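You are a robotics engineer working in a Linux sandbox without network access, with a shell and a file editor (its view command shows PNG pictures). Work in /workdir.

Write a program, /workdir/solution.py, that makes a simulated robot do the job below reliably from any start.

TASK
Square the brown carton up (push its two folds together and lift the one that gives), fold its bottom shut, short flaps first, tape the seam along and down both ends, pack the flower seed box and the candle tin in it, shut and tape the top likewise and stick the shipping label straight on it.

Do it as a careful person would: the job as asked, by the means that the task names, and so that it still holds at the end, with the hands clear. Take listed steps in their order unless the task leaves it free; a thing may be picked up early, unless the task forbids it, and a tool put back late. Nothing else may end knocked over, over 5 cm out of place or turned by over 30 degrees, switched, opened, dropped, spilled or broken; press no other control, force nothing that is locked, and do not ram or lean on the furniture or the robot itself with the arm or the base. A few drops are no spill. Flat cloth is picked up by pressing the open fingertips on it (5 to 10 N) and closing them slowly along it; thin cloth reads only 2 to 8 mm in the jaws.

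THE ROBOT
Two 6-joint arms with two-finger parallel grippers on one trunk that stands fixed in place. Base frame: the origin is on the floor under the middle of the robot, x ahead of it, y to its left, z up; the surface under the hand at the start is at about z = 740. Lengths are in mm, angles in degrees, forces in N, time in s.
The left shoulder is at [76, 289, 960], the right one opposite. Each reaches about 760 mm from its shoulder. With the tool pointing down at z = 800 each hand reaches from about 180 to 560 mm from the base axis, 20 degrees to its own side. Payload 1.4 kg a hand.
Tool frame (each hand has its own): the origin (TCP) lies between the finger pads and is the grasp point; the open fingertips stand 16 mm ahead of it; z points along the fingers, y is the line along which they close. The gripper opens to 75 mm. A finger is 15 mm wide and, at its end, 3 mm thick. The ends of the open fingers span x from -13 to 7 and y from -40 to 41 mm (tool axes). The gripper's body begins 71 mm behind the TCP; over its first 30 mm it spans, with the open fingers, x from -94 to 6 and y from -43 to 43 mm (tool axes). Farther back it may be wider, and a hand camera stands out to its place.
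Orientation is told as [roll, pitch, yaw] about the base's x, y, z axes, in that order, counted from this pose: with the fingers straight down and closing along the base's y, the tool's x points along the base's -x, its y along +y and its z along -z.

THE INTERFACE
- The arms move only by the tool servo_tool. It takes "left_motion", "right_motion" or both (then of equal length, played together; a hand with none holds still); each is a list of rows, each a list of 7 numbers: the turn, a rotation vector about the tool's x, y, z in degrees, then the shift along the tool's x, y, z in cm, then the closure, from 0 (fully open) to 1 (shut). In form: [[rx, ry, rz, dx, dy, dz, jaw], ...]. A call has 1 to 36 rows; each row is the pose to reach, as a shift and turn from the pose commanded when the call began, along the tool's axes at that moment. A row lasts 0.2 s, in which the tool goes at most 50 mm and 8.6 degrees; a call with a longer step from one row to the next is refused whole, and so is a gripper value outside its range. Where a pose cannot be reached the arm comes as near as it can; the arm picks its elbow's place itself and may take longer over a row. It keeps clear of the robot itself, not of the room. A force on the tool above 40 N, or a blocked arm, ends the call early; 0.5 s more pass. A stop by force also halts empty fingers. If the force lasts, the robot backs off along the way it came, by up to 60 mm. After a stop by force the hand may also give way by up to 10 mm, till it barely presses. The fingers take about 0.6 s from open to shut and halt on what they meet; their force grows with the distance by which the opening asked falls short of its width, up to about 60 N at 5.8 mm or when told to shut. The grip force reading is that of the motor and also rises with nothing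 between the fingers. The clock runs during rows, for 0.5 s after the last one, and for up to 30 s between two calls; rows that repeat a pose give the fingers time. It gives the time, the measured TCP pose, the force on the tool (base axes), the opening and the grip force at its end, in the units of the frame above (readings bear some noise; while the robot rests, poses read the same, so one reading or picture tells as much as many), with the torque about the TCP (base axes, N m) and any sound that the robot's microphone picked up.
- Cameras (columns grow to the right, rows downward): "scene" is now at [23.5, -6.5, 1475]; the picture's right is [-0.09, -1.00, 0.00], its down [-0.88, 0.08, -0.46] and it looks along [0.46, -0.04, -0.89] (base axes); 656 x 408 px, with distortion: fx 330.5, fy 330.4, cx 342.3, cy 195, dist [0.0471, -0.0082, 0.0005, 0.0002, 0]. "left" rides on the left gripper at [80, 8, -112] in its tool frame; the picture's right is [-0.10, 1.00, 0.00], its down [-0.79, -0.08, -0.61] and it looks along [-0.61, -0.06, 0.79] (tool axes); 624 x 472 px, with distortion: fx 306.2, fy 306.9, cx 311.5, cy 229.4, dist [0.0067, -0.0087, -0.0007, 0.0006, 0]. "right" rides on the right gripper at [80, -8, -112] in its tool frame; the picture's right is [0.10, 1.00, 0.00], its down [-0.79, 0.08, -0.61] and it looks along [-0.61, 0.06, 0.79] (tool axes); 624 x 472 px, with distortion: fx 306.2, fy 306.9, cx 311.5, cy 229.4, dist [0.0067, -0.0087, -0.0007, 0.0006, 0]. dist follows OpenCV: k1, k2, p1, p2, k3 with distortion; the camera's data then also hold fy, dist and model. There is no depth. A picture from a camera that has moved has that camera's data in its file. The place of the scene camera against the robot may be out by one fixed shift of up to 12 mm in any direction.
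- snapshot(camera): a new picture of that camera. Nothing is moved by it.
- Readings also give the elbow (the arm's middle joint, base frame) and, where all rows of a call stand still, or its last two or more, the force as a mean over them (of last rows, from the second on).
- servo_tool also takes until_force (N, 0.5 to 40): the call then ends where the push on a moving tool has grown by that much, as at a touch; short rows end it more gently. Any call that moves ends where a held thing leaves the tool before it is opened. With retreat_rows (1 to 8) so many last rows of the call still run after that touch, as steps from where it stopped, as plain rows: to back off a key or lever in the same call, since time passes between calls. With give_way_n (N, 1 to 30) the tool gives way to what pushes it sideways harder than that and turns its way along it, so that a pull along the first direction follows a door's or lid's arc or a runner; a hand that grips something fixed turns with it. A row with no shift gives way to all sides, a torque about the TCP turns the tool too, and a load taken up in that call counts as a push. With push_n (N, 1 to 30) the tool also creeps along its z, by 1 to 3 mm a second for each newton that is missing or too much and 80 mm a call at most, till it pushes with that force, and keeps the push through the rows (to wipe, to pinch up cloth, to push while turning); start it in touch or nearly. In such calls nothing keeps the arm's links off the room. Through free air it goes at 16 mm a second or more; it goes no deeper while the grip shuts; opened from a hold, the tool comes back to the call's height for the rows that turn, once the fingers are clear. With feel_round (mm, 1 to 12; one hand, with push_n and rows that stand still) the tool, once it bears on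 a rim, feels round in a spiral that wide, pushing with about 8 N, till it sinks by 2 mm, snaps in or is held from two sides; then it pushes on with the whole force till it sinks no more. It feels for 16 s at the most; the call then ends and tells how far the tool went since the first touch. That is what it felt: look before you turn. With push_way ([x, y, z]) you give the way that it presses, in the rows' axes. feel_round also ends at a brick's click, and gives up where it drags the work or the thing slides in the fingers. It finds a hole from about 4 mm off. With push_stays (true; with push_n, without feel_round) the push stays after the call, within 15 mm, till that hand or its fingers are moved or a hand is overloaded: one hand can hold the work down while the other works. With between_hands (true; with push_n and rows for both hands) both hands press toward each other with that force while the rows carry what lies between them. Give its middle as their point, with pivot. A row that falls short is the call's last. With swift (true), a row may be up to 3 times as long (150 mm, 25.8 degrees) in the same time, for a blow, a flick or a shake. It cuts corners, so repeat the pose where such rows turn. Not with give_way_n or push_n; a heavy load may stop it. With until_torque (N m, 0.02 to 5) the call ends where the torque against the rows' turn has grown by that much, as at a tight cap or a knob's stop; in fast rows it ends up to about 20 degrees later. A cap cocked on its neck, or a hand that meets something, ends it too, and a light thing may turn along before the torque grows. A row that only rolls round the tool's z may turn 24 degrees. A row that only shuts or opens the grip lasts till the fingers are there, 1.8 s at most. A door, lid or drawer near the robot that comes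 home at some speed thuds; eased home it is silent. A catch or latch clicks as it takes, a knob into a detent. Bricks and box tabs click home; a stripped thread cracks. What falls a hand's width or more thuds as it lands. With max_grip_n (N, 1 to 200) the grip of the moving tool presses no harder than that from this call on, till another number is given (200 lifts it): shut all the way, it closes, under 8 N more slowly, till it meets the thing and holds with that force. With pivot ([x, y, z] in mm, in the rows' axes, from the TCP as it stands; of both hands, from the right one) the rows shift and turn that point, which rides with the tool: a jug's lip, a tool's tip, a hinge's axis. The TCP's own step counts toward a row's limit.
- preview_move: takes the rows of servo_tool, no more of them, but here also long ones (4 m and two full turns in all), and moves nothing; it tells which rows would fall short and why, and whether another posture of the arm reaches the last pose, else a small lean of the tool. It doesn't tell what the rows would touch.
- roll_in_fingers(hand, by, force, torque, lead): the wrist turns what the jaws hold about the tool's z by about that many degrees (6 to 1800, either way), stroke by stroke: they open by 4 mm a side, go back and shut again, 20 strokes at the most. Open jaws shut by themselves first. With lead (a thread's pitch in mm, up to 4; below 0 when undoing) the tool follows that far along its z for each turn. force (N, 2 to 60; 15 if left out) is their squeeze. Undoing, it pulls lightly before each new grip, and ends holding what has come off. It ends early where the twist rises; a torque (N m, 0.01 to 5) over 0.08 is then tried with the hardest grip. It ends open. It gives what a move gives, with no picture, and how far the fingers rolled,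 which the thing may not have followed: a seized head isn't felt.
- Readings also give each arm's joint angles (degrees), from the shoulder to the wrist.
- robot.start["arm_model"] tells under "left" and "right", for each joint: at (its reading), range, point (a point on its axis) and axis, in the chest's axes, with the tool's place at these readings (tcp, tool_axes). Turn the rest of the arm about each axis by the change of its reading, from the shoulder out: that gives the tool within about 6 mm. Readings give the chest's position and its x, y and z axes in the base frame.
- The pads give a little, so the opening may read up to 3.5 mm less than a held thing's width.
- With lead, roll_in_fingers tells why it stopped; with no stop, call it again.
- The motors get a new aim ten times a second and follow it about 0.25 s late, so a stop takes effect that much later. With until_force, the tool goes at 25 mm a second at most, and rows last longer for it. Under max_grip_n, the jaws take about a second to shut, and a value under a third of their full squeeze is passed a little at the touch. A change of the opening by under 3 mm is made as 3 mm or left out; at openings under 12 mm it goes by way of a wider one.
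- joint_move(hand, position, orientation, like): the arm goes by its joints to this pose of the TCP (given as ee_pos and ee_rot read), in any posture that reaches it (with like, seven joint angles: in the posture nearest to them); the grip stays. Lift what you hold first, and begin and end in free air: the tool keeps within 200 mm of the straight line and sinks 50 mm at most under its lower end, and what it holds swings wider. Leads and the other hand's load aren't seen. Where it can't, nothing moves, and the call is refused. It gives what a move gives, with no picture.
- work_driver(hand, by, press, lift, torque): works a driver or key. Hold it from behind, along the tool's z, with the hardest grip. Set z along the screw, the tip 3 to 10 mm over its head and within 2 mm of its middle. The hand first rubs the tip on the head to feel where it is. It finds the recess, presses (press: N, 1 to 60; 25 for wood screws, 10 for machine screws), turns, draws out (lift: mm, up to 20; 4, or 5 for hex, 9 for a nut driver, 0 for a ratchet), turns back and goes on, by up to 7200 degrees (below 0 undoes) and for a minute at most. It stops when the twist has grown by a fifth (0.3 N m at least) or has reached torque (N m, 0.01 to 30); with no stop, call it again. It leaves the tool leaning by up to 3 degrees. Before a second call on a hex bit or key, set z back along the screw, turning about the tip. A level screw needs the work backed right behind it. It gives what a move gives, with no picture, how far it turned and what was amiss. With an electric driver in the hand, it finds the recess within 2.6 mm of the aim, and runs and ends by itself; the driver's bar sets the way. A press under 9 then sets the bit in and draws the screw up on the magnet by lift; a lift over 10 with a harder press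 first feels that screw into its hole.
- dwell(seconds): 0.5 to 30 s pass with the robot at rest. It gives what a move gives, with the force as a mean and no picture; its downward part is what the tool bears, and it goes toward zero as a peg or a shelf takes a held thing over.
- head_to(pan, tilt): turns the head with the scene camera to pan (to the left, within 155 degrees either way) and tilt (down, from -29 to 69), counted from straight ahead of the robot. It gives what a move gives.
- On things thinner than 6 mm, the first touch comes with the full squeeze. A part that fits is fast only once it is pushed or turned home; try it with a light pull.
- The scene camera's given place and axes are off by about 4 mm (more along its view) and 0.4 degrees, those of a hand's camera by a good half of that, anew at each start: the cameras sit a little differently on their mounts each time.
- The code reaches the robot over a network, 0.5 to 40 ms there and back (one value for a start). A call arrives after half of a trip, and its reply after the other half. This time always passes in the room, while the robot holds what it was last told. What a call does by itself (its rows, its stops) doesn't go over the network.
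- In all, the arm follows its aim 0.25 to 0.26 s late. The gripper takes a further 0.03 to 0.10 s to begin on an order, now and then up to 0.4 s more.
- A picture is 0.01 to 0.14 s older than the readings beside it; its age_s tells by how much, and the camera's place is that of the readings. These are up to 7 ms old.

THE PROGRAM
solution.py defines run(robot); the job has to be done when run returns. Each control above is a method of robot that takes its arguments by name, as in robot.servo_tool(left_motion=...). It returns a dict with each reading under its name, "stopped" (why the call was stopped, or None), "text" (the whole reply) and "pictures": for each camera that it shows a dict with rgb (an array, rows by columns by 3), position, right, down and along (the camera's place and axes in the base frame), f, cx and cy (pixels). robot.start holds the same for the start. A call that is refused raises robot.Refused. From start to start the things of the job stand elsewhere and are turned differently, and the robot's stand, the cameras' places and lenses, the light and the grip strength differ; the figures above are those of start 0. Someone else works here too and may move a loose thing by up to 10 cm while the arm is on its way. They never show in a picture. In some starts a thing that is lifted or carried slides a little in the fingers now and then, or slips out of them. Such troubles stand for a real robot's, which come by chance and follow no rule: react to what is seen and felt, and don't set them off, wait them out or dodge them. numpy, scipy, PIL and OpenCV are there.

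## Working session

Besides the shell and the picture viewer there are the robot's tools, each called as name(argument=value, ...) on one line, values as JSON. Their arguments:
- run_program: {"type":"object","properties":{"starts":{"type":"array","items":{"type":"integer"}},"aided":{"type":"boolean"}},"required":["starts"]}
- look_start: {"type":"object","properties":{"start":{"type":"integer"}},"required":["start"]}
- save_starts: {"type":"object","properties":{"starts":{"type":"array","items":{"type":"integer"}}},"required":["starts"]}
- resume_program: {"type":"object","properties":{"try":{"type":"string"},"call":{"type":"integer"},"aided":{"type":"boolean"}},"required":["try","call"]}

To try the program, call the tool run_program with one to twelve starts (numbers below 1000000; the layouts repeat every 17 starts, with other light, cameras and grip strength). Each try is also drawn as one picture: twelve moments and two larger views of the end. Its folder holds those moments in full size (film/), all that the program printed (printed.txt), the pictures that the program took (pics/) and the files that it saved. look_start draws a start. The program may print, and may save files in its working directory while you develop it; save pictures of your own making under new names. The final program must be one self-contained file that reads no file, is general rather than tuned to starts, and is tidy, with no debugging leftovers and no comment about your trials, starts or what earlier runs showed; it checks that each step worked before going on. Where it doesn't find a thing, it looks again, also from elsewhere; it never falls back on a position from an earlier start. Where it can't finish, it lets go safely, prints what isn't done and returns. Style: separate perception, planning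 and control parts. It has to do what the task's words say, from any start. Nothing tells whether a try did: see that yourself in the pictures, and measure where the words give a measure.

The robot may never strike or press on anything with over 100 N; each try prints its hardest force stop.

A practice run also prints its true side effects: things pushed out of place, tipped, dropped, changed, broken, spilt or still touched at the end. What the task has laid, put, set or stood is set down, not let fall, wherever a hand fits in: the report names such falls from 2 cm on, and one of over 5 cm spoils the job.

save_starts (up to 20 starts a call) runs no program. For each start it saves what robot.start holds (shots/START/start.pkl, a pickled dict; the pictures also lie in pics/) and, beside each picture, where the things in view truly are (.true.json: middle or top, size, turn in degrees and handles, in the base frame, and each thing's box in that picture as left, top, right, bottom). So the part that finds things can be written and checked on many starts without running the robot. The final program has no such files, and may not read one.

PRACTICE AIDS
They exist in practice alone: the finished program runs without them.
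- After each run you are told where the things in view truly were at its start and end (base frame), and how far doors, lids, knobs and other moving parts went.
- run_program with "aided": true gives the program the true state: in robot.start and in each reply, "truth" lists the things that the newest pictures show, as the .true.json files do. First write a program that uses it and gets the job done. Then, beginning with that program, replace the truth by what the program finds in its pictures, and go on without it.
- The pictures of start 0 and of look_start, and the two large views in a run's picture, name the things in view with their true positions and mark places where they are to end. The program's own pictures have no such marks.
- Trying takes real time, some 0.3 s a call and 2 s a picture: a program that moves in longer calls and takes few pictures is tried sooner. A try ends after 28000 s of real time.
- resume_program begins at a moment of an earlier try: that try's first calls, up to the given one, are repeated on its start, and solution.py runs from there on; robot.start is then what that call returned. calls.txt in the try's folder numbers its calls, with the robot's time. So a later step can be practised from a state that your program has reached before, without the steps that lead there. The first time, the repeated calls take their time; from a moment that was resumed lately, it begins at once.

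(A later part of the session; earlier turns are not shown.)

run_program(starts=[202,203,204,205,206,207,208,209,210,211])

```text
start 202: the program ran to its end; ended at 1303 s after 1352 calls; force stops 0; side effects: none; picture: runs/145_start202/film.png
truly, at the start (base frame, mm): brown carton middle [369.0, -47.0, 742.0], turned -66.0 degrees; flower seed box middle [374.0, 279.0, 760.0], turned -20.0 degrees; brown carton inside top [329.0, -65.0, 818.0], turned -66.0 degrees; candle tin middle [447.0, 159.0, 761.0], turned -176.0 degrees; shipping label middle [537.0, 191.0, 815.0], turned -100.0 degrees; brown carton front bottom flap middle [288.0, -84.0, 742.0], turned to 0.0 degrees (shut 90.0, open 0.0); brown carton left bottom flap middle [277.0, -50.0, 748.0], turned to 0.0 degrees (shut 90.0, open 0.0); brown carton left wall middle [355.0, -15.0, 748.0], turned to 2.0 degrees (shut 90.0, open 0.0); brown carton back bottom flap middle [350.0, -220.0, 751.0], turned to 0.0 degrees (shut 90.0, open 0.0); brown carton back wall middle [431.0, -183.0, 751.0], turned to 178.0 degrees (shut 90.0, open 0.0); brown carton left top flap middle [432.0, 20.0, 748.0], turned to 0.0 degrees (shut 90.0, open 0.0); brown carton front top flap middle [450.0, -10.0, 742.0], turned to 0.0 degrees (shut 90.0, open 0.0); brown carton back top flap middle [512.0, -147.0, 751.0], turned to 0.0 degrees (shut 90.0, open 0.0); spare tape roll middle [385.0, 405.0, 764.0], turned -90.0 degrees; label feeder middle [563.0, 186.0, 777.0], turned -100.0 degrees; spare printer roll middle [605.0, 375.0, 780.0], turned -90.0 degrees
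truly, at the end (base frame, mm): brown carton middle [448.0, -187.0, 792.0], turned -167.0 degrees; shipping label middle [424.0, -86.0, 845.0], turned -77.0 degrees; spare tape roll middle [385.0, 405.0, 764.0], turned -90.0 degrees; green tape gun middle [464.0, -537.0, 769.0], turned -10.0 degrees; spare tape roll middle [465.0, -705.0, 764.0], turned -90.0 degrees; label feeder middle [563.0, 186.0, 777.0], turned -100.0 degrees; brown carton back wall middle [407.0, -39.0, 792.0], turned to 92.6 degrees (shut 90.0, open 0.0); brown carton right wall middle [318.0, -138.0, 792.0], turned to 87.4 degrees (shut 90.0, open 0.0); brown carton right top flap middle [355.0, -128.0, 839.0], turned to 90.0 degrees (shut 90.0, open 0.0)
truly, parts that move: brown carton front bottom flap turns from 90 (shut) to 0 (open) degrees: 0 at the start, -0.5 to 90.3 on the way, 90 at the end; brown carton left bottom flap turns from 90 (shut) to 0 (open) degrees: 0 at the start, 0 to 143.3 on the way, 89.7 at the end; brown carton left wall turns from 90 (shut) to 0 (open) degrees: 2 at the start, 2 to 135 on the way, 87.4 at the end; brown carton back bottom flap turns from 90 (shut) to 0 (open) degrees: 0 at the start, -15 to 90.3 on the way, 90 at the end; brown carton back wall turns from 90 (shut) to 0 (open) degrees: 178 at the start, 45 to 178 on the way, 92.6 at the end; brown carton left top flap turns from 90 (shut) to 0 (open) degrees: 0 at the start, 0 to 147 on the way, 90 at the end; brown carton front top flap turns from 90 (shut) to 0 (open) degrees: 0 at the start, -3.2 to 90.3 on the way, 90.2 at the end; brown carton back top flap turns from 90 (shut) to 0 (open) degrees: 0 at the start, -1 to 90.3 on the way, 90.3 at the end
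trouble: the tape gun turns in the fingers
done

start 203: the program ran to its end; ended at 1319 s after 1364 calls; force stops 0; side effects: none; picture: runs/145_start203/film.png
truly, at the start (base frame, mm): brown carton middle [395.0, -209.0, 742.0], turned -89.0 degrees; flower seed box middle [259.0, -55.0, 760.0], turned -117.0 degrees; brown carton inside top [351.0, -210.0, 818.0], turned -89.0 degrees; candle tin middle [320.0, 46.0, 761.0], turned 178.0 degrees; shipping label middle [542.0, 20.0, 815.0], turned -58.0 degrees; brown carton left bottom flap middle [310.0, -175.0, 748.0], turned to 0.0 degrees (shut 90.0, open 0.0); brown carton front bottom flap middle [306.0, -211.0, 742.0], turned to 0.0 degrees (shut 90.0, open 0.0); brown carton left wall middle [395.0, -174.0, 748.0], turned to 2.0 degrees (shut 90.0, open 0.0); brown carton back bottom flap middle [309.0, -360.0, 751.0], turned to 0.0 degrees (shut 90.0, open 0.0); brown carton back wall middle [397.0, -359.0, 751.0], turned to 178.0 degrees (shut 90.0, open 0.0); brown carton left top flap middle [480.0, -173.0, 748.0], turned to 0.0 degrees (shut 90.0, open 0.0); brown carton front top flap middle [484.0, -208.0, 742.0], turned to 0.0 degrees (shut 90.0, open 0.0); spare tape roll middle [335.0, 255.0, 764.0], turned -90.0 degrees; brown carton back top flap middle [486.0, -358.0, 751.0], turned to 0.0 degrees (shut 90.0, open 0.0); label feeder middle [564.0, 34.0, 777.0], turned -58.0 degrees; leaflet middle [642.0, -290.0, 873.0], turned -96.0 degrees
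truly, at the end (base frame, mm): brown carton middle [439.0, -227.0, 792.0], turned -171.0 degrees; candle tin middle [409.0, -134.0, 766.0], turned -158.0 degrees; shipping label middle [435.0, -176.0, 845.0], turned -80.0 degrees; spare tape roll middle [335.0, 255.0, 764.0], turned -90.0 degrees; green tape gun middle [440.0, -630.0, 769.0], turned -6.0 degrees; spare printer roll middle [555.0, 225.0, 780.0], turned -90.0 degrees; brown carton right top flap middle [351.0, -161.0, 839.0], turned to 90.0 degrees (shut 90.0, open 0.0); brown carton right wall middle [314.0, -168.0, 792.0], turned to 87.4 degrees (shut 90.0, open 0.0); brown carton front top flap middle [433.0, -189.0, 843.0], turned to 90.3 degrees (shut 90.0, open 0.0)
truly, parts that move: brown carton left bottom flap turns from 90 (shut) to 0 (open) degrees: 0 at the start, 0 to 147.9 on the way, 89.7 at the end; brown carton front bottom flap turns from 90 (shut) to 0 (open) degrees: 0 at the start, -0.6 to 90.3 on the way, 90 at the end; brown carton left wall turns from 90 (shut) to 0 (open) degrees: 2 at the start, 2 to 135 on the way, 87.4 at the end; brown carton back bottom flap turns from 90 (shut) to 0 (open) degrees: 0 at the start, -10.9 to 90.3 on the way, 90.2 at the end; brown carton back wall turns from 90 (shut) to 0 (open) degrees: 178 at the start, 45 to 178 on the way, 92.6 at the end; brown carton left top flap turns from 90 (shut) to 0 (open) degrees: 0 at the start, 0 to 148.8 on the way, 90.3 at the end; brown carton front top flap turns from 90 (shut) to 0 (open) degrees: 0 at the start, -2.1 to 90.3 on the way, 90.3 at the end; brown carton back top flap turns from 90 (shut) to 0 (open) degrees: 0 at the start, -4.7 to 90.3 on the way, 90.2 at the end
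done

start 204: the program ran to its end; ended at 1253 s after 1305 calls; force stops 0; side effects: none; picture: runs/145_start204/film.png
truly, at the start (base frame, mm): brown carton middle [381.0, -168.0, 742.0], turned -89.0 degrees; flower seed box middle [248.0, -14.0, 760.0], turned 103.0 degrees; brown carton inside top [337.0, -169.0, 818.0], turned -89.0 degrees; candle tin middle [320.0, 88.0, 761.0], turned -126.0 degrees; shipping label middle [522.0, 143.0, 815.0], turned -114.0 degrees; brown carton left wall middle [381.0, -133.0, 748.0], turned to 2.0 degrees (shut 90.0, open 0.0); brown carton left bottom flap middle [296.0, -135.0, 748.0], turned to 0.0 degrees (shut 90.0, open 0.0); brown carton front bottom flap middle [292.0, -170.0, 742.0], turned to 0.0 degrees (shut 90.0, open 0.0); brown carton left top flap middle [466.0, -132.0, 748.0], turned to 0.0 degrees (shut 90.0, open 0.0); brown carton front top flap middle [470.0, -167.0, 742.0], turned to 0.0 degrees (shut 90.0, open 0.0); brown carton back wall middle [384.0, -318.0, 751.0], turned to 178.0 degrees (shut 90.0, open 0.0); brown carton back bottom flap middle [295.0, -320.0, 751.0], turned to 0.0 degrees (shut 90.0, open 0.0); brown carton back top flap middle [473.0, -317.0, 751.0], turned to 0.0 degrees (shut 90.0, open 0.0); label feeder middle [546.0, 132.0, 777.0], turned -114.0 degrees; spare tape roll middle [335.0, 405.0, 764.0], turned -90.0 degrees; green tape gun middle [359.0, -524.0, 769.0], turned 16.0 degrees
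truly, at the end (base frame, mm): brown carton middle [456.0, -181.0, 792.0], turned -167.0 degrees; shipping label middle [430.0, -82.0, 845.0], turned -77.0 degrees; green tape gun middle [360.0, -524.0, 769.0], turned 16.0 degrees; spare tape roll middle [335.0, 405.0, 764.0], turned -90.0 degrees; spare tape roll middle [415.0, -705.0, 764.0], turned -90.0 degrees; spare printer roll middle [555.0, 375.0, 780.0], turned -90.0 degrees; label feeder middle [546.0, 132.0, 777.0], turned -114.0 degrees; brown carton back wall middle [414.0, -33.0, 792.0], turned to 92.6 degrees (shut 90.0, open 0.0); brown carton right wall middle [326.0, -132.0, 792.0], turned to 87.4 degrees (shut 90.0, open 0.0)
truly, parts that move: brown carton left wall turns from 90 (shut) to 0 (open) degrees: 2 at the start, 2 to 135 on the way, 87.4 at the end; brown carton left bottom flap turns from 90 (shut) to 0 (open) degrees: 0 at the start, 0 to 142.8 on the way, 89.7 at the end; brown carton front bottom flap turns from 90 (shut) to 0 (open) degrees: 0 at the start, -0.9 to 90.3 on the way, 90 at the end; brown carton left top flap turns from 90 (shut) to 0 (open) degrees: 0 at the start, 0 to 147.7 on the way, 90 at the end; brown carton front top flap turns from 90 (shut) to 0 (open) degrees: 0 at the start, -2.5 to 90.3 on the way, 90.2 at the end; brown carton back wall turns from 90 (shut) to 0 (open) degrees: 178 at the start, 45 to 178 on the way, 92.6 at the end; brown carton back bottom flap turns from 90 (shut) to 0 (open) degrees: 0 at the start, -14.9 to 90.3 on the way, 90 at the end; brown carton back top flap turns from 90 (shut) to 0 (open) degrees: 0 at the start, -3.9 to 90.3 on the way, 90.3 at the end
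trouble: the flower seed box has been moved
done

start 205: the program ran to its end; ended at 1247 s after 1285 calls; force stops 0; side effects: none; picture: runs/145_start205/film.png
truly, at the start (base frame, mm): brown carton middle [474.0, -265.0, 742.0], turned -75.0 degrees; flower seed box middle [502.0, -58.0, 760.0], turned -146.0 degrees; brown carton inside top [431.0, -277.0, 818.0], turned -75.0 degrees; candle tin middle [560.0, 66.0, 761.0], turned 85.0 degrees; shipping label middle [673.0, 48.0, 815.0], turned -116.0 degrees; brown carton left bottom flap middle [383.0, -254.0, 748.0], turned to 0.0 degrees (shut 90.0, open 0.0); brown carton front bottom flap middle [389.0, -289.0, 742.0], turned to 0.0 degrees (shut 90.0, open 0.0); brown carton left wall middle [465.0, -231.0, 748.0], turned to 2.0 degrees (shut 90.0, open 0.0); spare tape roll middle [485.0, 255.0, 764.0], turned -90.0 degrees; brown carton back bottom flap middle [428.0, -433.0, 751.0], turned to 0.0 degrees (shut 90.0, open 0.0); brown carton back wall middle [514.0, -410.0, 751.0], turned to 178.0 degrees (shut 90.0, open 0.0); brown carton left top flap middle [547.0, -209.0, 748.0], turned to 0.0 degrees (shut 90.0, open 0.0); brown carton front top flap middle [560.0, -242.0, 742.0], turned to 0.0 degrees (shut 90.0, open 0.0); brown carton back top flap middle [600.0, -386.0, 751.0], turned to 0.0 degrees (shut 90.0, open 0.0)
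truly, at the end (base frame, mm): brown carton middle [453.0, -185.0, 792.0], turned -167.0 degrees; shipping label middle [436.0, -81.0, 845.0], turned -77.0 degrees; spare tape roll middle [485.0, 255.0, 764.0], turned -90.0 degrees; green tape gun middle [520.0, -599.0, 769.0], turned 9.0 degrees; brown carton back wall middle [413.0, -36.0, 792.0], turned to 92.6 degrees (shut 90.0, open 0.0); brown carton right wall middle [324.0, -135.0, 792.0], turned to 87.4 degrees (shut 90.0, open 0.0); brown carton right top flap middle [361.0, -125.0, 839.0], turned to 90.0 degrees (shut 90.0, open 0.0)
truly, parts that move: brown carton left bottom flap turns from 90 (shut) to 0 (open) degrees: 0 at the start, 0 to 145.2 on the way, 89.7 at the end; brown carton front bottom flap turns from 90 (shut) to 0 (open) degrees: 0 at the start, -2.4 to 90.3 on the way, 90 at the end; brown carton left wall turns from 90 (shut) to 0 (open) degrees: 2 at the start, 2 to 135 on the way, 87.4 at the end; brown carton back bottom flap turns from 90 (shut) to 0 (open) degrees: 0 at the start, -14.3 to 90.3 on the way, 90 at the end; brown carton back wall turns from 90 (shut) to 0 (open) degrees: 178 at the start, 45 to 178 on the way, 92.6 at the end; brown carton left top flap turns from 90 (shut) to 0 (open) degrees: 0 at the start, 0 to 147.6 on the way, 90 at the end; brown carton front top flap turns from 90 (shut) to 0 (open) degrees: 0 at the start, -1.5 to 90.4 on the way, 90.2 at the end; brown carton back top flap turns from 90 (shut) to 0 (open) degrees: 0 at the start, -1 to 90.3 on the way, 90.3 at the end
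trouble: the left hand has come down on something
done

start 206: the program ran to its end; ended at 1222 s after 1235 calls; force stops 0; side effects: none; picture: runs/145_start206/film.png
truly, at the start (base frame, mm): brown carton middle [465.0, -229.0, 742.0], turned -93.0 degrees; flower seed box middle [363.0, 52.0, 760.0], turned -86.0 degrees; brown carton inside top [421.0, -227.0, 818.0], turned -93.0 degrees; candle tin middle [465.0, 140.0, 761.0], turned -118.0 degrees; shipping label middle [617.0, 58.0, 815.0], turned -114.0 degrees; brown carton left bottom flap middle [382.0, -190.0, 748.0], turned to 0.0 degrees (shut 90.0, open 0.0); brown carton front bottom flap middle [377.0, -225.0, 742.0], turned to 0.0 degrees (shut 90.0, open 0.0); brown carton left wall middle [467.0, -194.0, 748.0], turned to 2.0 degrees (shut 90.0, open 0.0); brown carton back bottom flap middle [370.0, -375.0, 751.0], turned to 0.0 degrees (shut 90.0, open 0.0); brown carton left top flap middle [552.0, -198.0, 748.0], turned to 0.0 degrees (shut 90.0, open 0.0); brown carton front top flap middle [554.0, -233.0, 742.0], turned to 0.0 degrees (shut 90.0, open 0.0); brown carton back wall middle [459.0, -379.0, 751.0], turned to 178.0 degrees (shut 90.0, open 0.0); brown carton back top flap middle [548.0, -383.0, 751.0], turned to 0.0 degrees (shut 90.0, open 0.0); spare tape roll middle [435.0, 255.0, 764.0], turned -90.0 degrees; label feeder middle [641.0, 48.0, 777.0], turned -114.0 degrees; leaflet middle [770.0, -277.0, 873.0], turned -84.0 degrees
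truly, at the end (base frame, mm): shipping label middle [435.0, -90.0, 845.0], turned -77.0 degrees; spare tape roll middle [435.0, 255.0, 764.0], turned -90.0 degrees; brown carton right wall middle [331.0, -144.0, 792.0], turned to 88.6 degrees (shut 90.0, open 0.0); brown carton right top flap middle [368.0, -135.0, 839.0], turned to 90.0 degrees (shut 90.0, open 0.0); green tape gun middle [549.0, -625.0, 769.0], turned 15.0 degrees
truly, parts that move: brown carton left bottom flap turns from 90 (shut) to 0 (open) degrees: 0 at the start, 0 to 146.4 on the way, 89.7 at the end; brown carton front bottom flap turns from 90 (shut) to 0 (open) degrees: 0 at the start, -0.5 to 90.3 on the way, 90 at the end; brown carton left wall turns from 90 (shut) to 0 (open) degrees: 2 at the start, 2 to 135 on the way, 88.6 at the end; brown carton back bottom flap turns from 90 (shut) to 0 (open) degrees: 0 at the start, -14.5 to 90.3 on the way, 90 at the end; brown carton left top flap turns from 90 (shut) to 0 (open) degrees: 0 at the start, 0 to 149 on the way, 90.4 at the end; brown carton front top flap turns from 90 (shut) to 0 (open) degrees: 0 at the start, -2.4 to 90.3 on the way, 90.3 at the end; brown carton back wall turns from 90 (shut) to 0 (open) degrees: 178 at the start, 45 to 178 on the way, 91.4 at the end; brown carton back top flap turns from 90 (shut) to 0 (open) degrees: 0 at the start, -0.3 to 90.3 on the way, 90.3 at the end
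done

start 207: the program ran to its end; ended at 836 s after 752 calls; force stops 0; side effects: none; picture: runs/145_start207/film.png
truly, at the start (base frame, mm): brown carton middle [471.0, -235.0, 742.0], turned -85.0 degrees; flower seed box middle [350.0, -44.0, 760.0], turned -15.0 degrees; brown carton inside top [427.0, -239.0, 818.0], turned -85.0 degrees; candle tin middle [468.0, 21.0, 761.0], turned -20.0 degrees; shipping label middle [577.0, -19.0, 815.0], turned -89.0 degrees; brown carton left bottom flap middle [383.0, -208.0, 748.0], turned to 0.0 degrees (shut 90.0, open 0.0); brown carton front bottom flap middle [383.0, -243.0, 742.0], turned to 0.0 degrees (shut 90.0, open 0.0); spare tape roll middle [385.0, 305.0, 764.0], turned -90.0 degrees; brown carton left wall middle [468.0, -200.0, 748.0], turned to 2.0 degrees (shut 90.0, open 0.0); brown carton back bottom flap middle [396.0, -392.0, 751.0], turned to 0.0 degrees (shut 90.0, open 0.0); brown carton back wall middle [485.0, -384.0, 751.0], turned to 178.0 degrees (shut 90.0, open 0.0); brown carton left top flap middle [553.0, -192.0, 748.0], turned to 0.0 degrees (shut 90.0, open 0.0); brown carton front top flap middle [560.0, -227.0, 742.0], turned to 0.0 degrees (shut 90.0, open 0.0); brown carton back top flap middle [573.0, -376.0, 751.0], turned to 0.0 degrees (shut 90.0, open 0.0); spare printer roll middle [605.0, 275.0, 780.0], turned -90.0 degrees; label feeder middle [603.0, -19.0, 777.0], turned -89.0 degrees
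truly, at the end (base frame, mm): brown carton middle [368.0, 58.0, 866.0], turned -179.0 degrees; flower seed box middle [365.0, 194.0, 760.0], turned -120.0 degrees; brown carton inside top [369.0, -19.0, 911.0], turned -179.0 degrees; candle tin middle [283.0, 250.0, 761.0], turned 160.0 degrees; shipping label middle [577.0, -19.0, 815.0], turned -89.0 degrees; spare tape roll middle [385.0, 305.0, 764.0], turned -90.0 degrees; brown carton front bottom flap middle [368.0, 30.0, 942.0], turned to 48.4 degrees (shut 90.0, open 0.0); brown carton right bottom flap middle [292.0, -21.0, 914.0], turned to 89.3 degrees (shut 90.0, open 0.0); brown carton right wall middle [254.0, -21.0, 866.0], turned to 87.4 degrees (shut 90.0, open 0.0); brown carton front top flap middle [368.0, 58.0, 778.0], turned to 0.7 degrees (shut 90.0, open 0.0); brown carton right top flap middle [254.0, -20.0, 782.0], turned to -0.1 degrees (shut 90.0, open 0.0); brown carton left bottom flap middle [439.0, -16.0, 914.0], turned to 88.8 degrees (shut 90.0, open 0.0); brown carton back bottom flap middle [363.0, -65.0, 940.0], turned to 53.3 degrees (shut 90.0, open 0.0); brown carton back wall middle [364.0, -95.0, 866.0], turned to 92.6 degrees (shut 90.0, open 0.0); spare printer roll middle [605.0, 275.0, 780.0], turned -90.0 degrees; spare tape roll middle [465.0, -805.0, 764.0], turned -90.0 degrees
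truly, parts that move: brown carton left bottom flap turns from 90 (shut) to 0 (open) degrees: 0 at the start, -0.3 to 145.9 on the way, 88.8 at the end; brown carton front bottom flap turns from 90 (shut) to 0 (open) degrees: 0 at the start, -1.5 to 83.3 on the way, 48.4 at the end; brown carton left wall turns from 90 (shut) to 0 (open) degrees: 2 at the start, 2 to 135 on the way, 87.4 at the end; brown carton back bottom flap turns from 90 (shut) to 0 (open) degrees: 0 at the start, -11.9 to 90.3 on the way, 53.3 at the end; brown carton back wall turns from 90 (shut) to 0 (open) degrees: 178 at the start, 45 to 178 on the way, 92.6 at the end; brown carton left top flap turns from 90 (shut) to 0 (open) degrees: 0 at the start, 0 to 13.7 on the way, 1.2 at the end; brown carton front top flap turns from 90 (shut) to 0 (open) degrees: 0 at the start, -2.9 to 4.8 on the way, 0.7 at the end; brown carton back top flap turns from 90 (shut) to 0 (open) degrees: 0 at the start, -8.5 to 9.6 on the way, 1 at the end
trouble: stopped in row 5 (left hand): the held thing left the tool
trouble: the left hand is held up by something
trouble: the left hand is held up by something
trouble: stopped in row 15 (right hand): the held thing left the tool
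trouble: the tape gun has been moved
trouble: the tape gun has been moved
trouble: the tape gun has been moved
trouble: the tape gun has been moved
not done: tape the bottom; turn the carton over; pack the flower seed box; pack the candle tin; fold the top shut; tape the top; stick the label on

start 208: the program ran to its end; ended at 830 s after 760 calls; force stops 0; side effects: none; picture: runs/145_start208/film.png
truly, at the start (base frame, mm): brown carton middle [399.0, -160.0, 742.0], turned -95.0 degrees; flower seed box middle [315.0, 69.0, 760.0], turned 167.0 degrees; brown carton inside top [355.0, -156.0, 818.0], turned -95.0 degrees; candle tin middle [388.0, 216.0, 761.0], turned 12.0 degrees; shipping label middle [567.0, 91.0, 815.0], turned -122.0 degrees; brown carton left bottom flap middle [318.0, -117.0, 748.0], turned to 0.0 degrees (shut 90.0, open 0.0); brown carton front bottom flap middle [311.0, -152.0, 742.0], turned to 0.0 degrees (shut 90.0, open 0.0); brown carton left wall middle [402.0, -125.0, 748.0], turned to 2.0 degrees (shut 90.0, open 0.0); brown carton back bottom flap middle [297.0, -301.0, 751.0], turned to 0.0 degrees (shut 90.0, open 0.0); brown carton back wall middle [385.0, -310.0, 751.0], turned to 178.0 degrees (shut 90.0, open 0.0); brown carton left top flap middle [487.0, -133.0, 748.0], turned to 0.0 degrees (shut 90.0, open 0.0); spare tape roll middle [385.0, 355.0, 764.0], turned -90.0 degrees; brown carton front top flap middle [488.0, -169.0, 742.0], turned to 0.0 degrees (shut 90.0, open 0.0); label feeder middle [589.0, 77.0, 777.0], turned -122.0 degrees; brown carton back top flap middle [473.0, -318.0, 751.0], turned to 0.0 degrees (shut 90.0, open 0.0); spare printer roll middle [605.0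, 325.0, 780.0], turned -90.0 degrees
truly, at the end (base frame, mm): brown carton middle [303.0, -42.0, 792.0], turned 38.0 degrees; flower seed box middle [283.0, 220.0, 760.0], turned -179.0 degrees; brown carton inside top [351.0, -102.0, 748.0], turned 38.0 degrees; candle tin middle [388.0, 216.0, 761.0], turned 12.0 degrees; shipping label middle [567.0, 91.0, 815.0], turned -122.0 degrees; spare tape roll middle [385.0, 355.0, 764.0], turned -90.0 degrees; green tape gun middle [464.0, -525.0, 769.0], turned 4.0 degrees; brown carton left top flap middle [266.0, -169.0, 877.0], turned to 1.3 degrees (shut 90.0, open 0.0); brown carton front top flap middle [303.0, -42.0, 881.0], turned to 0.5 degrees (shut 90.0, open 0.0); brown carton left wall middle [265.0, -170.0, 792.0], turned to 87.6 degrees (shut 90.0, open 0.0); spare tape roll middle [465.0, -755.0, 764.0], turned -90.0 degrees; brown carton right top flap middle [440.0, -31.0, 877.0], turned to 0.1 degrees (shut 90.0, open 0.0); brown carton back top flap middle [403.0, -158.0, 881.0], turned to 0.9 degrees (shut 90.0, open 0.0); spare printer roll middle [605.0, 325.0, 780.0], turned -90.0 degrees
truly, parts that move: brown carton left bottom flap turns from 90 (shut) to 0 (open) degrees: 0 at the start, 0 to 143.5 on the way, 90 at the end; brown carton front bottom flap turns from 90 (shut) to 0 (open) degrees: 0 at the start, -0.3 to 90.3 on the way, 90.3 at the end; brown carton left wall turns from 90 (shut) to 0 (open) degrees: 2 at the start, 2 to 135 on the way, 87.6 at the end; brown carton back bottom flap turns from 90 (shut) to 0 (open) degrees: 0 at the start, -11.2 to 90.3 on the way, 90.3 at the end; brown carton back wall turns from 90 (shut) to 0 (open) degrees: 178 at the start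, 45 to 178 on the way, 92.4 at the end; brown carton left top flap turns from 90 (shut) to 0 (open) degrees: 0 at the start, 0 to 3.9 on the way, 1.3 at the end; brown carton front top flap turns from 90 (shut) to 0 (open) degrees: 0 at the start, -2.5 to 5.2 on the way, 0.5 at the end; brown carton back top flap turns from 90 (shut) to 0 (open) degrees: 0 at the start, -1.2 to 4 on the way, 0.9 at the end
trouble: the flap is not between the fingers
trouble: the flap is not between the fingers
trouble: the flap is not between the fingers
trouble: the flap is not between the fingers
trouble: the flap is not between the fingers
not done: turn the carton over; pack the flower seed box; pack the candle tin; fold the top shut; tape the top; stick the label on

start 209: the program ran to its end; ended at 1293 s after 1295 calls; force stops 0; side effects: none; picture: runs/145_start209/film.png
truly, at the start (base frame, mm): brown carton middle [475.0, -182.0, 742.0], turned -65.0 degrees; flower seed box middle [421.0, 6.0, 760.0], turned 166.0 degrees; brown carton inside top [435.0, -201.0, 818.0], turned -65.0 degrees; candle tin middle [580.0, 129.0, 761.0], turned 157.0 degrees; shipping label middle [657.0, -62.0, 815.0], turned -60.0 degrees; brown carton front bottom flap middle [395.0, -220.0, 742.0], turned to 0.0 degrees (shut 90.0, open 0.0); brown carton left bottom flap middle [383.0, -186.0, 748.0], turned to 0.0 degrees (shut 90.0, open 0.0); brown carton back bottom flap middle [459.0, -355.0, 751.0], turned to 0.0 degrees (shut 90.0, open 0.0); brown carton left wall middle [460.0, -150.0, 748.0], turned to 2.0 degrees (shut 90.0, open 0.0); brown carton back wall middle [539.0, -317.0, 751.0], turned to 178.0 degrees (shut 90.0, open 0.0);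 brown carton left top flap middle [537.0, -114.0, 748.0], turned to 0.0 degrees (shut 90.0, open 0.0); brown carton front top flap middle [555.0, -144.0, 742.0], turned to 0.0 degrees (shut 90.0, open 0.0); brown carton back top flap middle [620.0, -279.0, 751.0], turned to 0.0 degrees (shut 90.0, open 0.0); spare tape roll middle [485.0, 255.0, 764.0], turned -90.0 degrees; label feeder middle [679.0, -49.0, 777.0], turned -60.0 degrees
truly, at the end (base frame, mm): brown carton middle [461.0, -11.0, 792.0], turned -171.0 degrees; brown carton inside top [449.0, 65.0, 748.0], turned -171.0 degrees; candle tin middle [429.0, 84.0, 766.0], turned -71.0 degrees; shipping label middle [451.0, 42.0, 845.0], turned -81.0 degrees; brown carton right top flap middle [374.0, 54.0, 839.0], turned to 90.0 degrees (shut 90.0, open 0.0); brown carton back top flap middle [439.0, 102.0, 843.0], turned to 90.1 degrees (shut 90.0, open 0.0); brown carton back wall middle [433.0, 140.0, 792.0], turned to 91.7 degrees (shut 90.0, open 0.0); brown carton right wall middle [336.0, 47.0, 792.0], turned to 88.3 degrees (shut 90.0, open 0.0); spare tape roll middle [485.0, 255.0, 764.0], turned -90.0 degrees; brown carton front top flap middle [455.0, 27.0, 843.0], turned to 90.3 degrees (shut 90.0, open 0.0)
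truly, parts that move: brown carton front bottom flap turns from 90 (shut) to 0 (open) degrees: 0 at the start, -0.7 to 90.3 on the way, 90 at the end; brown carton left bottom flap turns from 90 (shut) to 0 (open) degrees: 0 at the start, 0 to 145.5 on the way, 89.7 at the end; brown carton back bottom flap turns from 90 (shut) to 0 (open) degrees: 0 at the start, -14.8 to 90.3 on the way, 90.2 at the end; brown carton left wall turns from 90 (shut) to 0 (open) degrees: 2 at the start, 2 to 135 on the way, 88.3 at the end; brown carton back wall turns from 90 (shut) to 0 (open) degrees: 178 at the start, 45 to 178 on the way, 91.7 at the end; brown carton left top flap turns from 90 (shut) to 0 (open) degrees: 0 at the start, 0 to 149.4 on the way, 90.7 at the end; brown carton front top flap turns from 90 (shut) to 0 (open) degrees: 0 at the start, -2.1 to 90.3 on the way, 90.3 at the end; brown carton back top flap turns from 90 (shut) to 0 (open) degrees: 0 at the start, -0.4 to 90.3 on the way, 90.1 at the end
done

start 210: the program ran to its end; ended at 1172 s after 1218 calls; force stops 0; side effects: none; picture: runs/145_start210/film.png
truly, at the start (base frame, mm): brown carton middle [407.0, -192.0, 742.0], turned -107.0 degrees; flower seed box middle [256.0, -60.0, 760.0], turned -85.0 degrees; brown carton inside top [365.0, -178.0, 818.0], turned -107.0 degrees; candle tin middle [313.0, 134.0, 761.0], turned 113.0 degrees; shipping label middle [433.0, 127.0, 815.0], turned -54.0 degrees; brown carton back bottom flap middle [278.0, -308.0, 751.0], turned to 0.0 degrees (shut 90.0, open 0.0); brown carton front bottom flap middle [322.0, -165.0, 742.0], turned to 0.0 degrees (shut 90.0, open 0.0); brown carton left bottom flap middle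 [337.0, -133.0, 748.0], turned to 0.0 degrees (shut 90.0, open 0.0); label feeder middle [454.0, 143.0, 777.0], turned -54.0 degrees; brown carton back wall middle [363.0, -335.0, 751.0], turned to 178.0 degrees (shut 90.0, open 0.0); brown carton left wall middle [418.0, -158.0, 748.0], turned to 2.0 degrees (shut 90.0, open 0.0); brown carton back top flap middle [448.0, -361.0, 751.0], turned to 0.0 degrees (shut 90.0, open 0.0); brown carton front top flap middle [492.0, -218.0, 742.0], turned to 0.0 degrees (shut 90.0, open 0.0); brown carton left top flap middle [499.0, -183.0, 748.0], turned to 0.0 degrees (shut 90.0, open 0.0); spare tape roll middle [385.0, 305.0, 764.0], turned -90.0 degrees; spare printer roll middle [605.0, 275.0, 780.0], turned -90.0 degrees
truly, at the end (base frame, mm): brown carton middle [448.0, -181.0, 792.0], turned -167.0 degrees; shipping label middle [420.0, -76.0, 845.0], turned -77.0 degrees; spare tape roll middle [385.0, 305.0, 764.0], turned -90.0 degrees; label feeder middle [454.0, 143.0, 777.0], turned -54.0 degrees; green tape gun middle [496.0, -527.0, 769.0], turned 10.0 degrees; brown carton back wall middle [407.0, -33.0, 792.0], turned to 92.6 degrees (shut 90.0, open 0.0); spare printer roll middle [605.0, 275.0, 780.0], turned -90.0 degrees; brown carton right wall middle [318.0, -132.0, 792.0], turned to 87.4 degrees (shut 90.0, open 0.0); brown carton back top flap middle [415.0, -70.0, 843.0], turned to 90.3 degrees (shut 90.0, open 0.0); spare tape roll middle [465.0, -805.0, 764.0], turned -90.0 degrees
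truly, parts that move: brown carton back bottom flap turns from 90 (shut) to 0 (open) degrees: 0 at the start, -14.4 to 90.3 on the way, 90 at the end; brown carton front bottom flap turns from 90 (shut) to 0 (open) degrees: 0 at the start, -0.7 to 90.3 on the way, 90 at the end; brown carton left bottom flap turns from 90 (shut) to 0 (open) degrees: 0 at the start, 0 to 144.5 on the way, 89.7 at the end; brown carton back wall turns from 90 (shut) to 0 (open) degrees: 178 at the start, 45 to 178 on the way, 92.6 at the end; brown carton left wall turns from 90 (shut) to 0 (open) degrees: 2 at the start, 2 to 135 on the way, 87.4 at the end; brown carton back top flap turns from 90 (shut) to 0 (open) degrees: 0 at the start, -1.3 to 90.3 on the way, 90.3 at the end; brown carton front top flap turns from 90 (shut) to 0 (open) degrees: 0 at the start, -2.6 to 90.3 on the way, 90.2 at the end; brown carton left top flap turns from 90 (shut) to 0 (open) degrees: 0 at the start, 0 to 144.4 on the way, 90 at the end
done

start 211: the program ran to its end; ended at 1184 s after 1181 calls; force stops 0; side effects: none; picture: runs/145_start211/film.png
truly, at the start (base frame, mm): flower seed box middle [393.0, 54.0, 760.0], turned -5.0 degrees; brown carton inside top [396.0, -155.0, 818.0], turned -104.0 degrees; candle tin middle [365.0, 161.0, 761.0], turned 73.0 degrees; shipping label middle [621.0, 59.0, 815.0], turned -82.0 degrees; brown carton left bottom flap middle [365.0, -111.0, 748.0], turned to 0.0 degrees (shut 90.0, open 0.0); brown carton front bottom flap middle [353.0, -144.0, 742.0], turned to 0.0 degrees (shut 90.0, open 0.0); brown carton back bottom flap middle [315.0, -289.0, 751.0], turned to 0.0 degrees (shut 90.0, open 0.0); brown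 carton left wall middle [447.0, -132.0, 748.0], turned to 2.0 degrees (shut 90.0, open 0.0); brown carton back wall middle [401.0, -311.0, 751.0], turned to 178.0 degrees (shut 90.0, open 0.0); brown carton left top flap middle [530.0, -153.0, 748.0], turned to 0.0 degrees (shut 90.0, open 0.0); brown carton front top flap middle [525.0, -188.0, 742.0], turned to 0.0 degrees (shut 90.0, open 0.0); brown carton back top flap middle [487.0, -333.0, 751.0], turned to 0.0 degrees (shut 90.0, open 0.0); spare tape roll middle [435.0, 305.0, 764.0], turned -90.0 degrees; label feeder middle [646.0, 63.0, 777.0], turned -82.0 degrees
truly, at the end (base frame, mm): brown carton middle [465.0, -180.0, 792.0], turned -166.0 degrees; candle tin middle [422.0, -92.0, 767.0], turned -102.0 degrees; shipping label middle [454.0, -132.0, 845.0], turned -75.0 degrees; spare tape roll middle [435.0, 305.0, 764.0], turned -90.0 degrees; green tape gun middle [527.0, -648.0, 769.0], turned -7.0 degrees; brown carton back wall middle [422.0, -32.0, 792.0], turned to 92.6 degrees (shut 90.0, open 0.0)
truly, parts that move: brown carton left bottom flap turns from 90 (shut) to 0 (open) degrees: 0 at the start, 0 to 140.9 on the way, 89.7 at the end; brown carton front bottom flap turns from 90 (shut) to 0 (open) degrees: 0 at the start, -1 to 90.3 on the way, 90 at the end; brown carton back bottom flap turns from 90 (shut) to 0 (open) degrees: 0 at the start, -11.1 to 90.3 on the way, 90.1 at the end; brown carton left wall turns from 90 (shut) to 0 (open) degrees: 2 at the start, 2 to 135 on the way, 87.4 at the end; brown carton back wall turns from 90 (shut) to 0 (open) degrees: 178 at the start, 45 to 178 on the way, 92.6 at the end; brown carton left top flap turns from 90 (shut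) to 0 (open) degrees: 0 at the start, 0 to 151.6 on the way, 92.1 at the end; brown carton front top flap turns from 90 (shut) to 0 (open) degrees: 0 at the start, -2.6 to 90.4 on the way, 90.3 at the end; brown carton back top flap turns from 90 (shut) to 0 (open) degrees: 0 at the start, -0.9 to 90.3 on the way, 90.2 at the end
done
```

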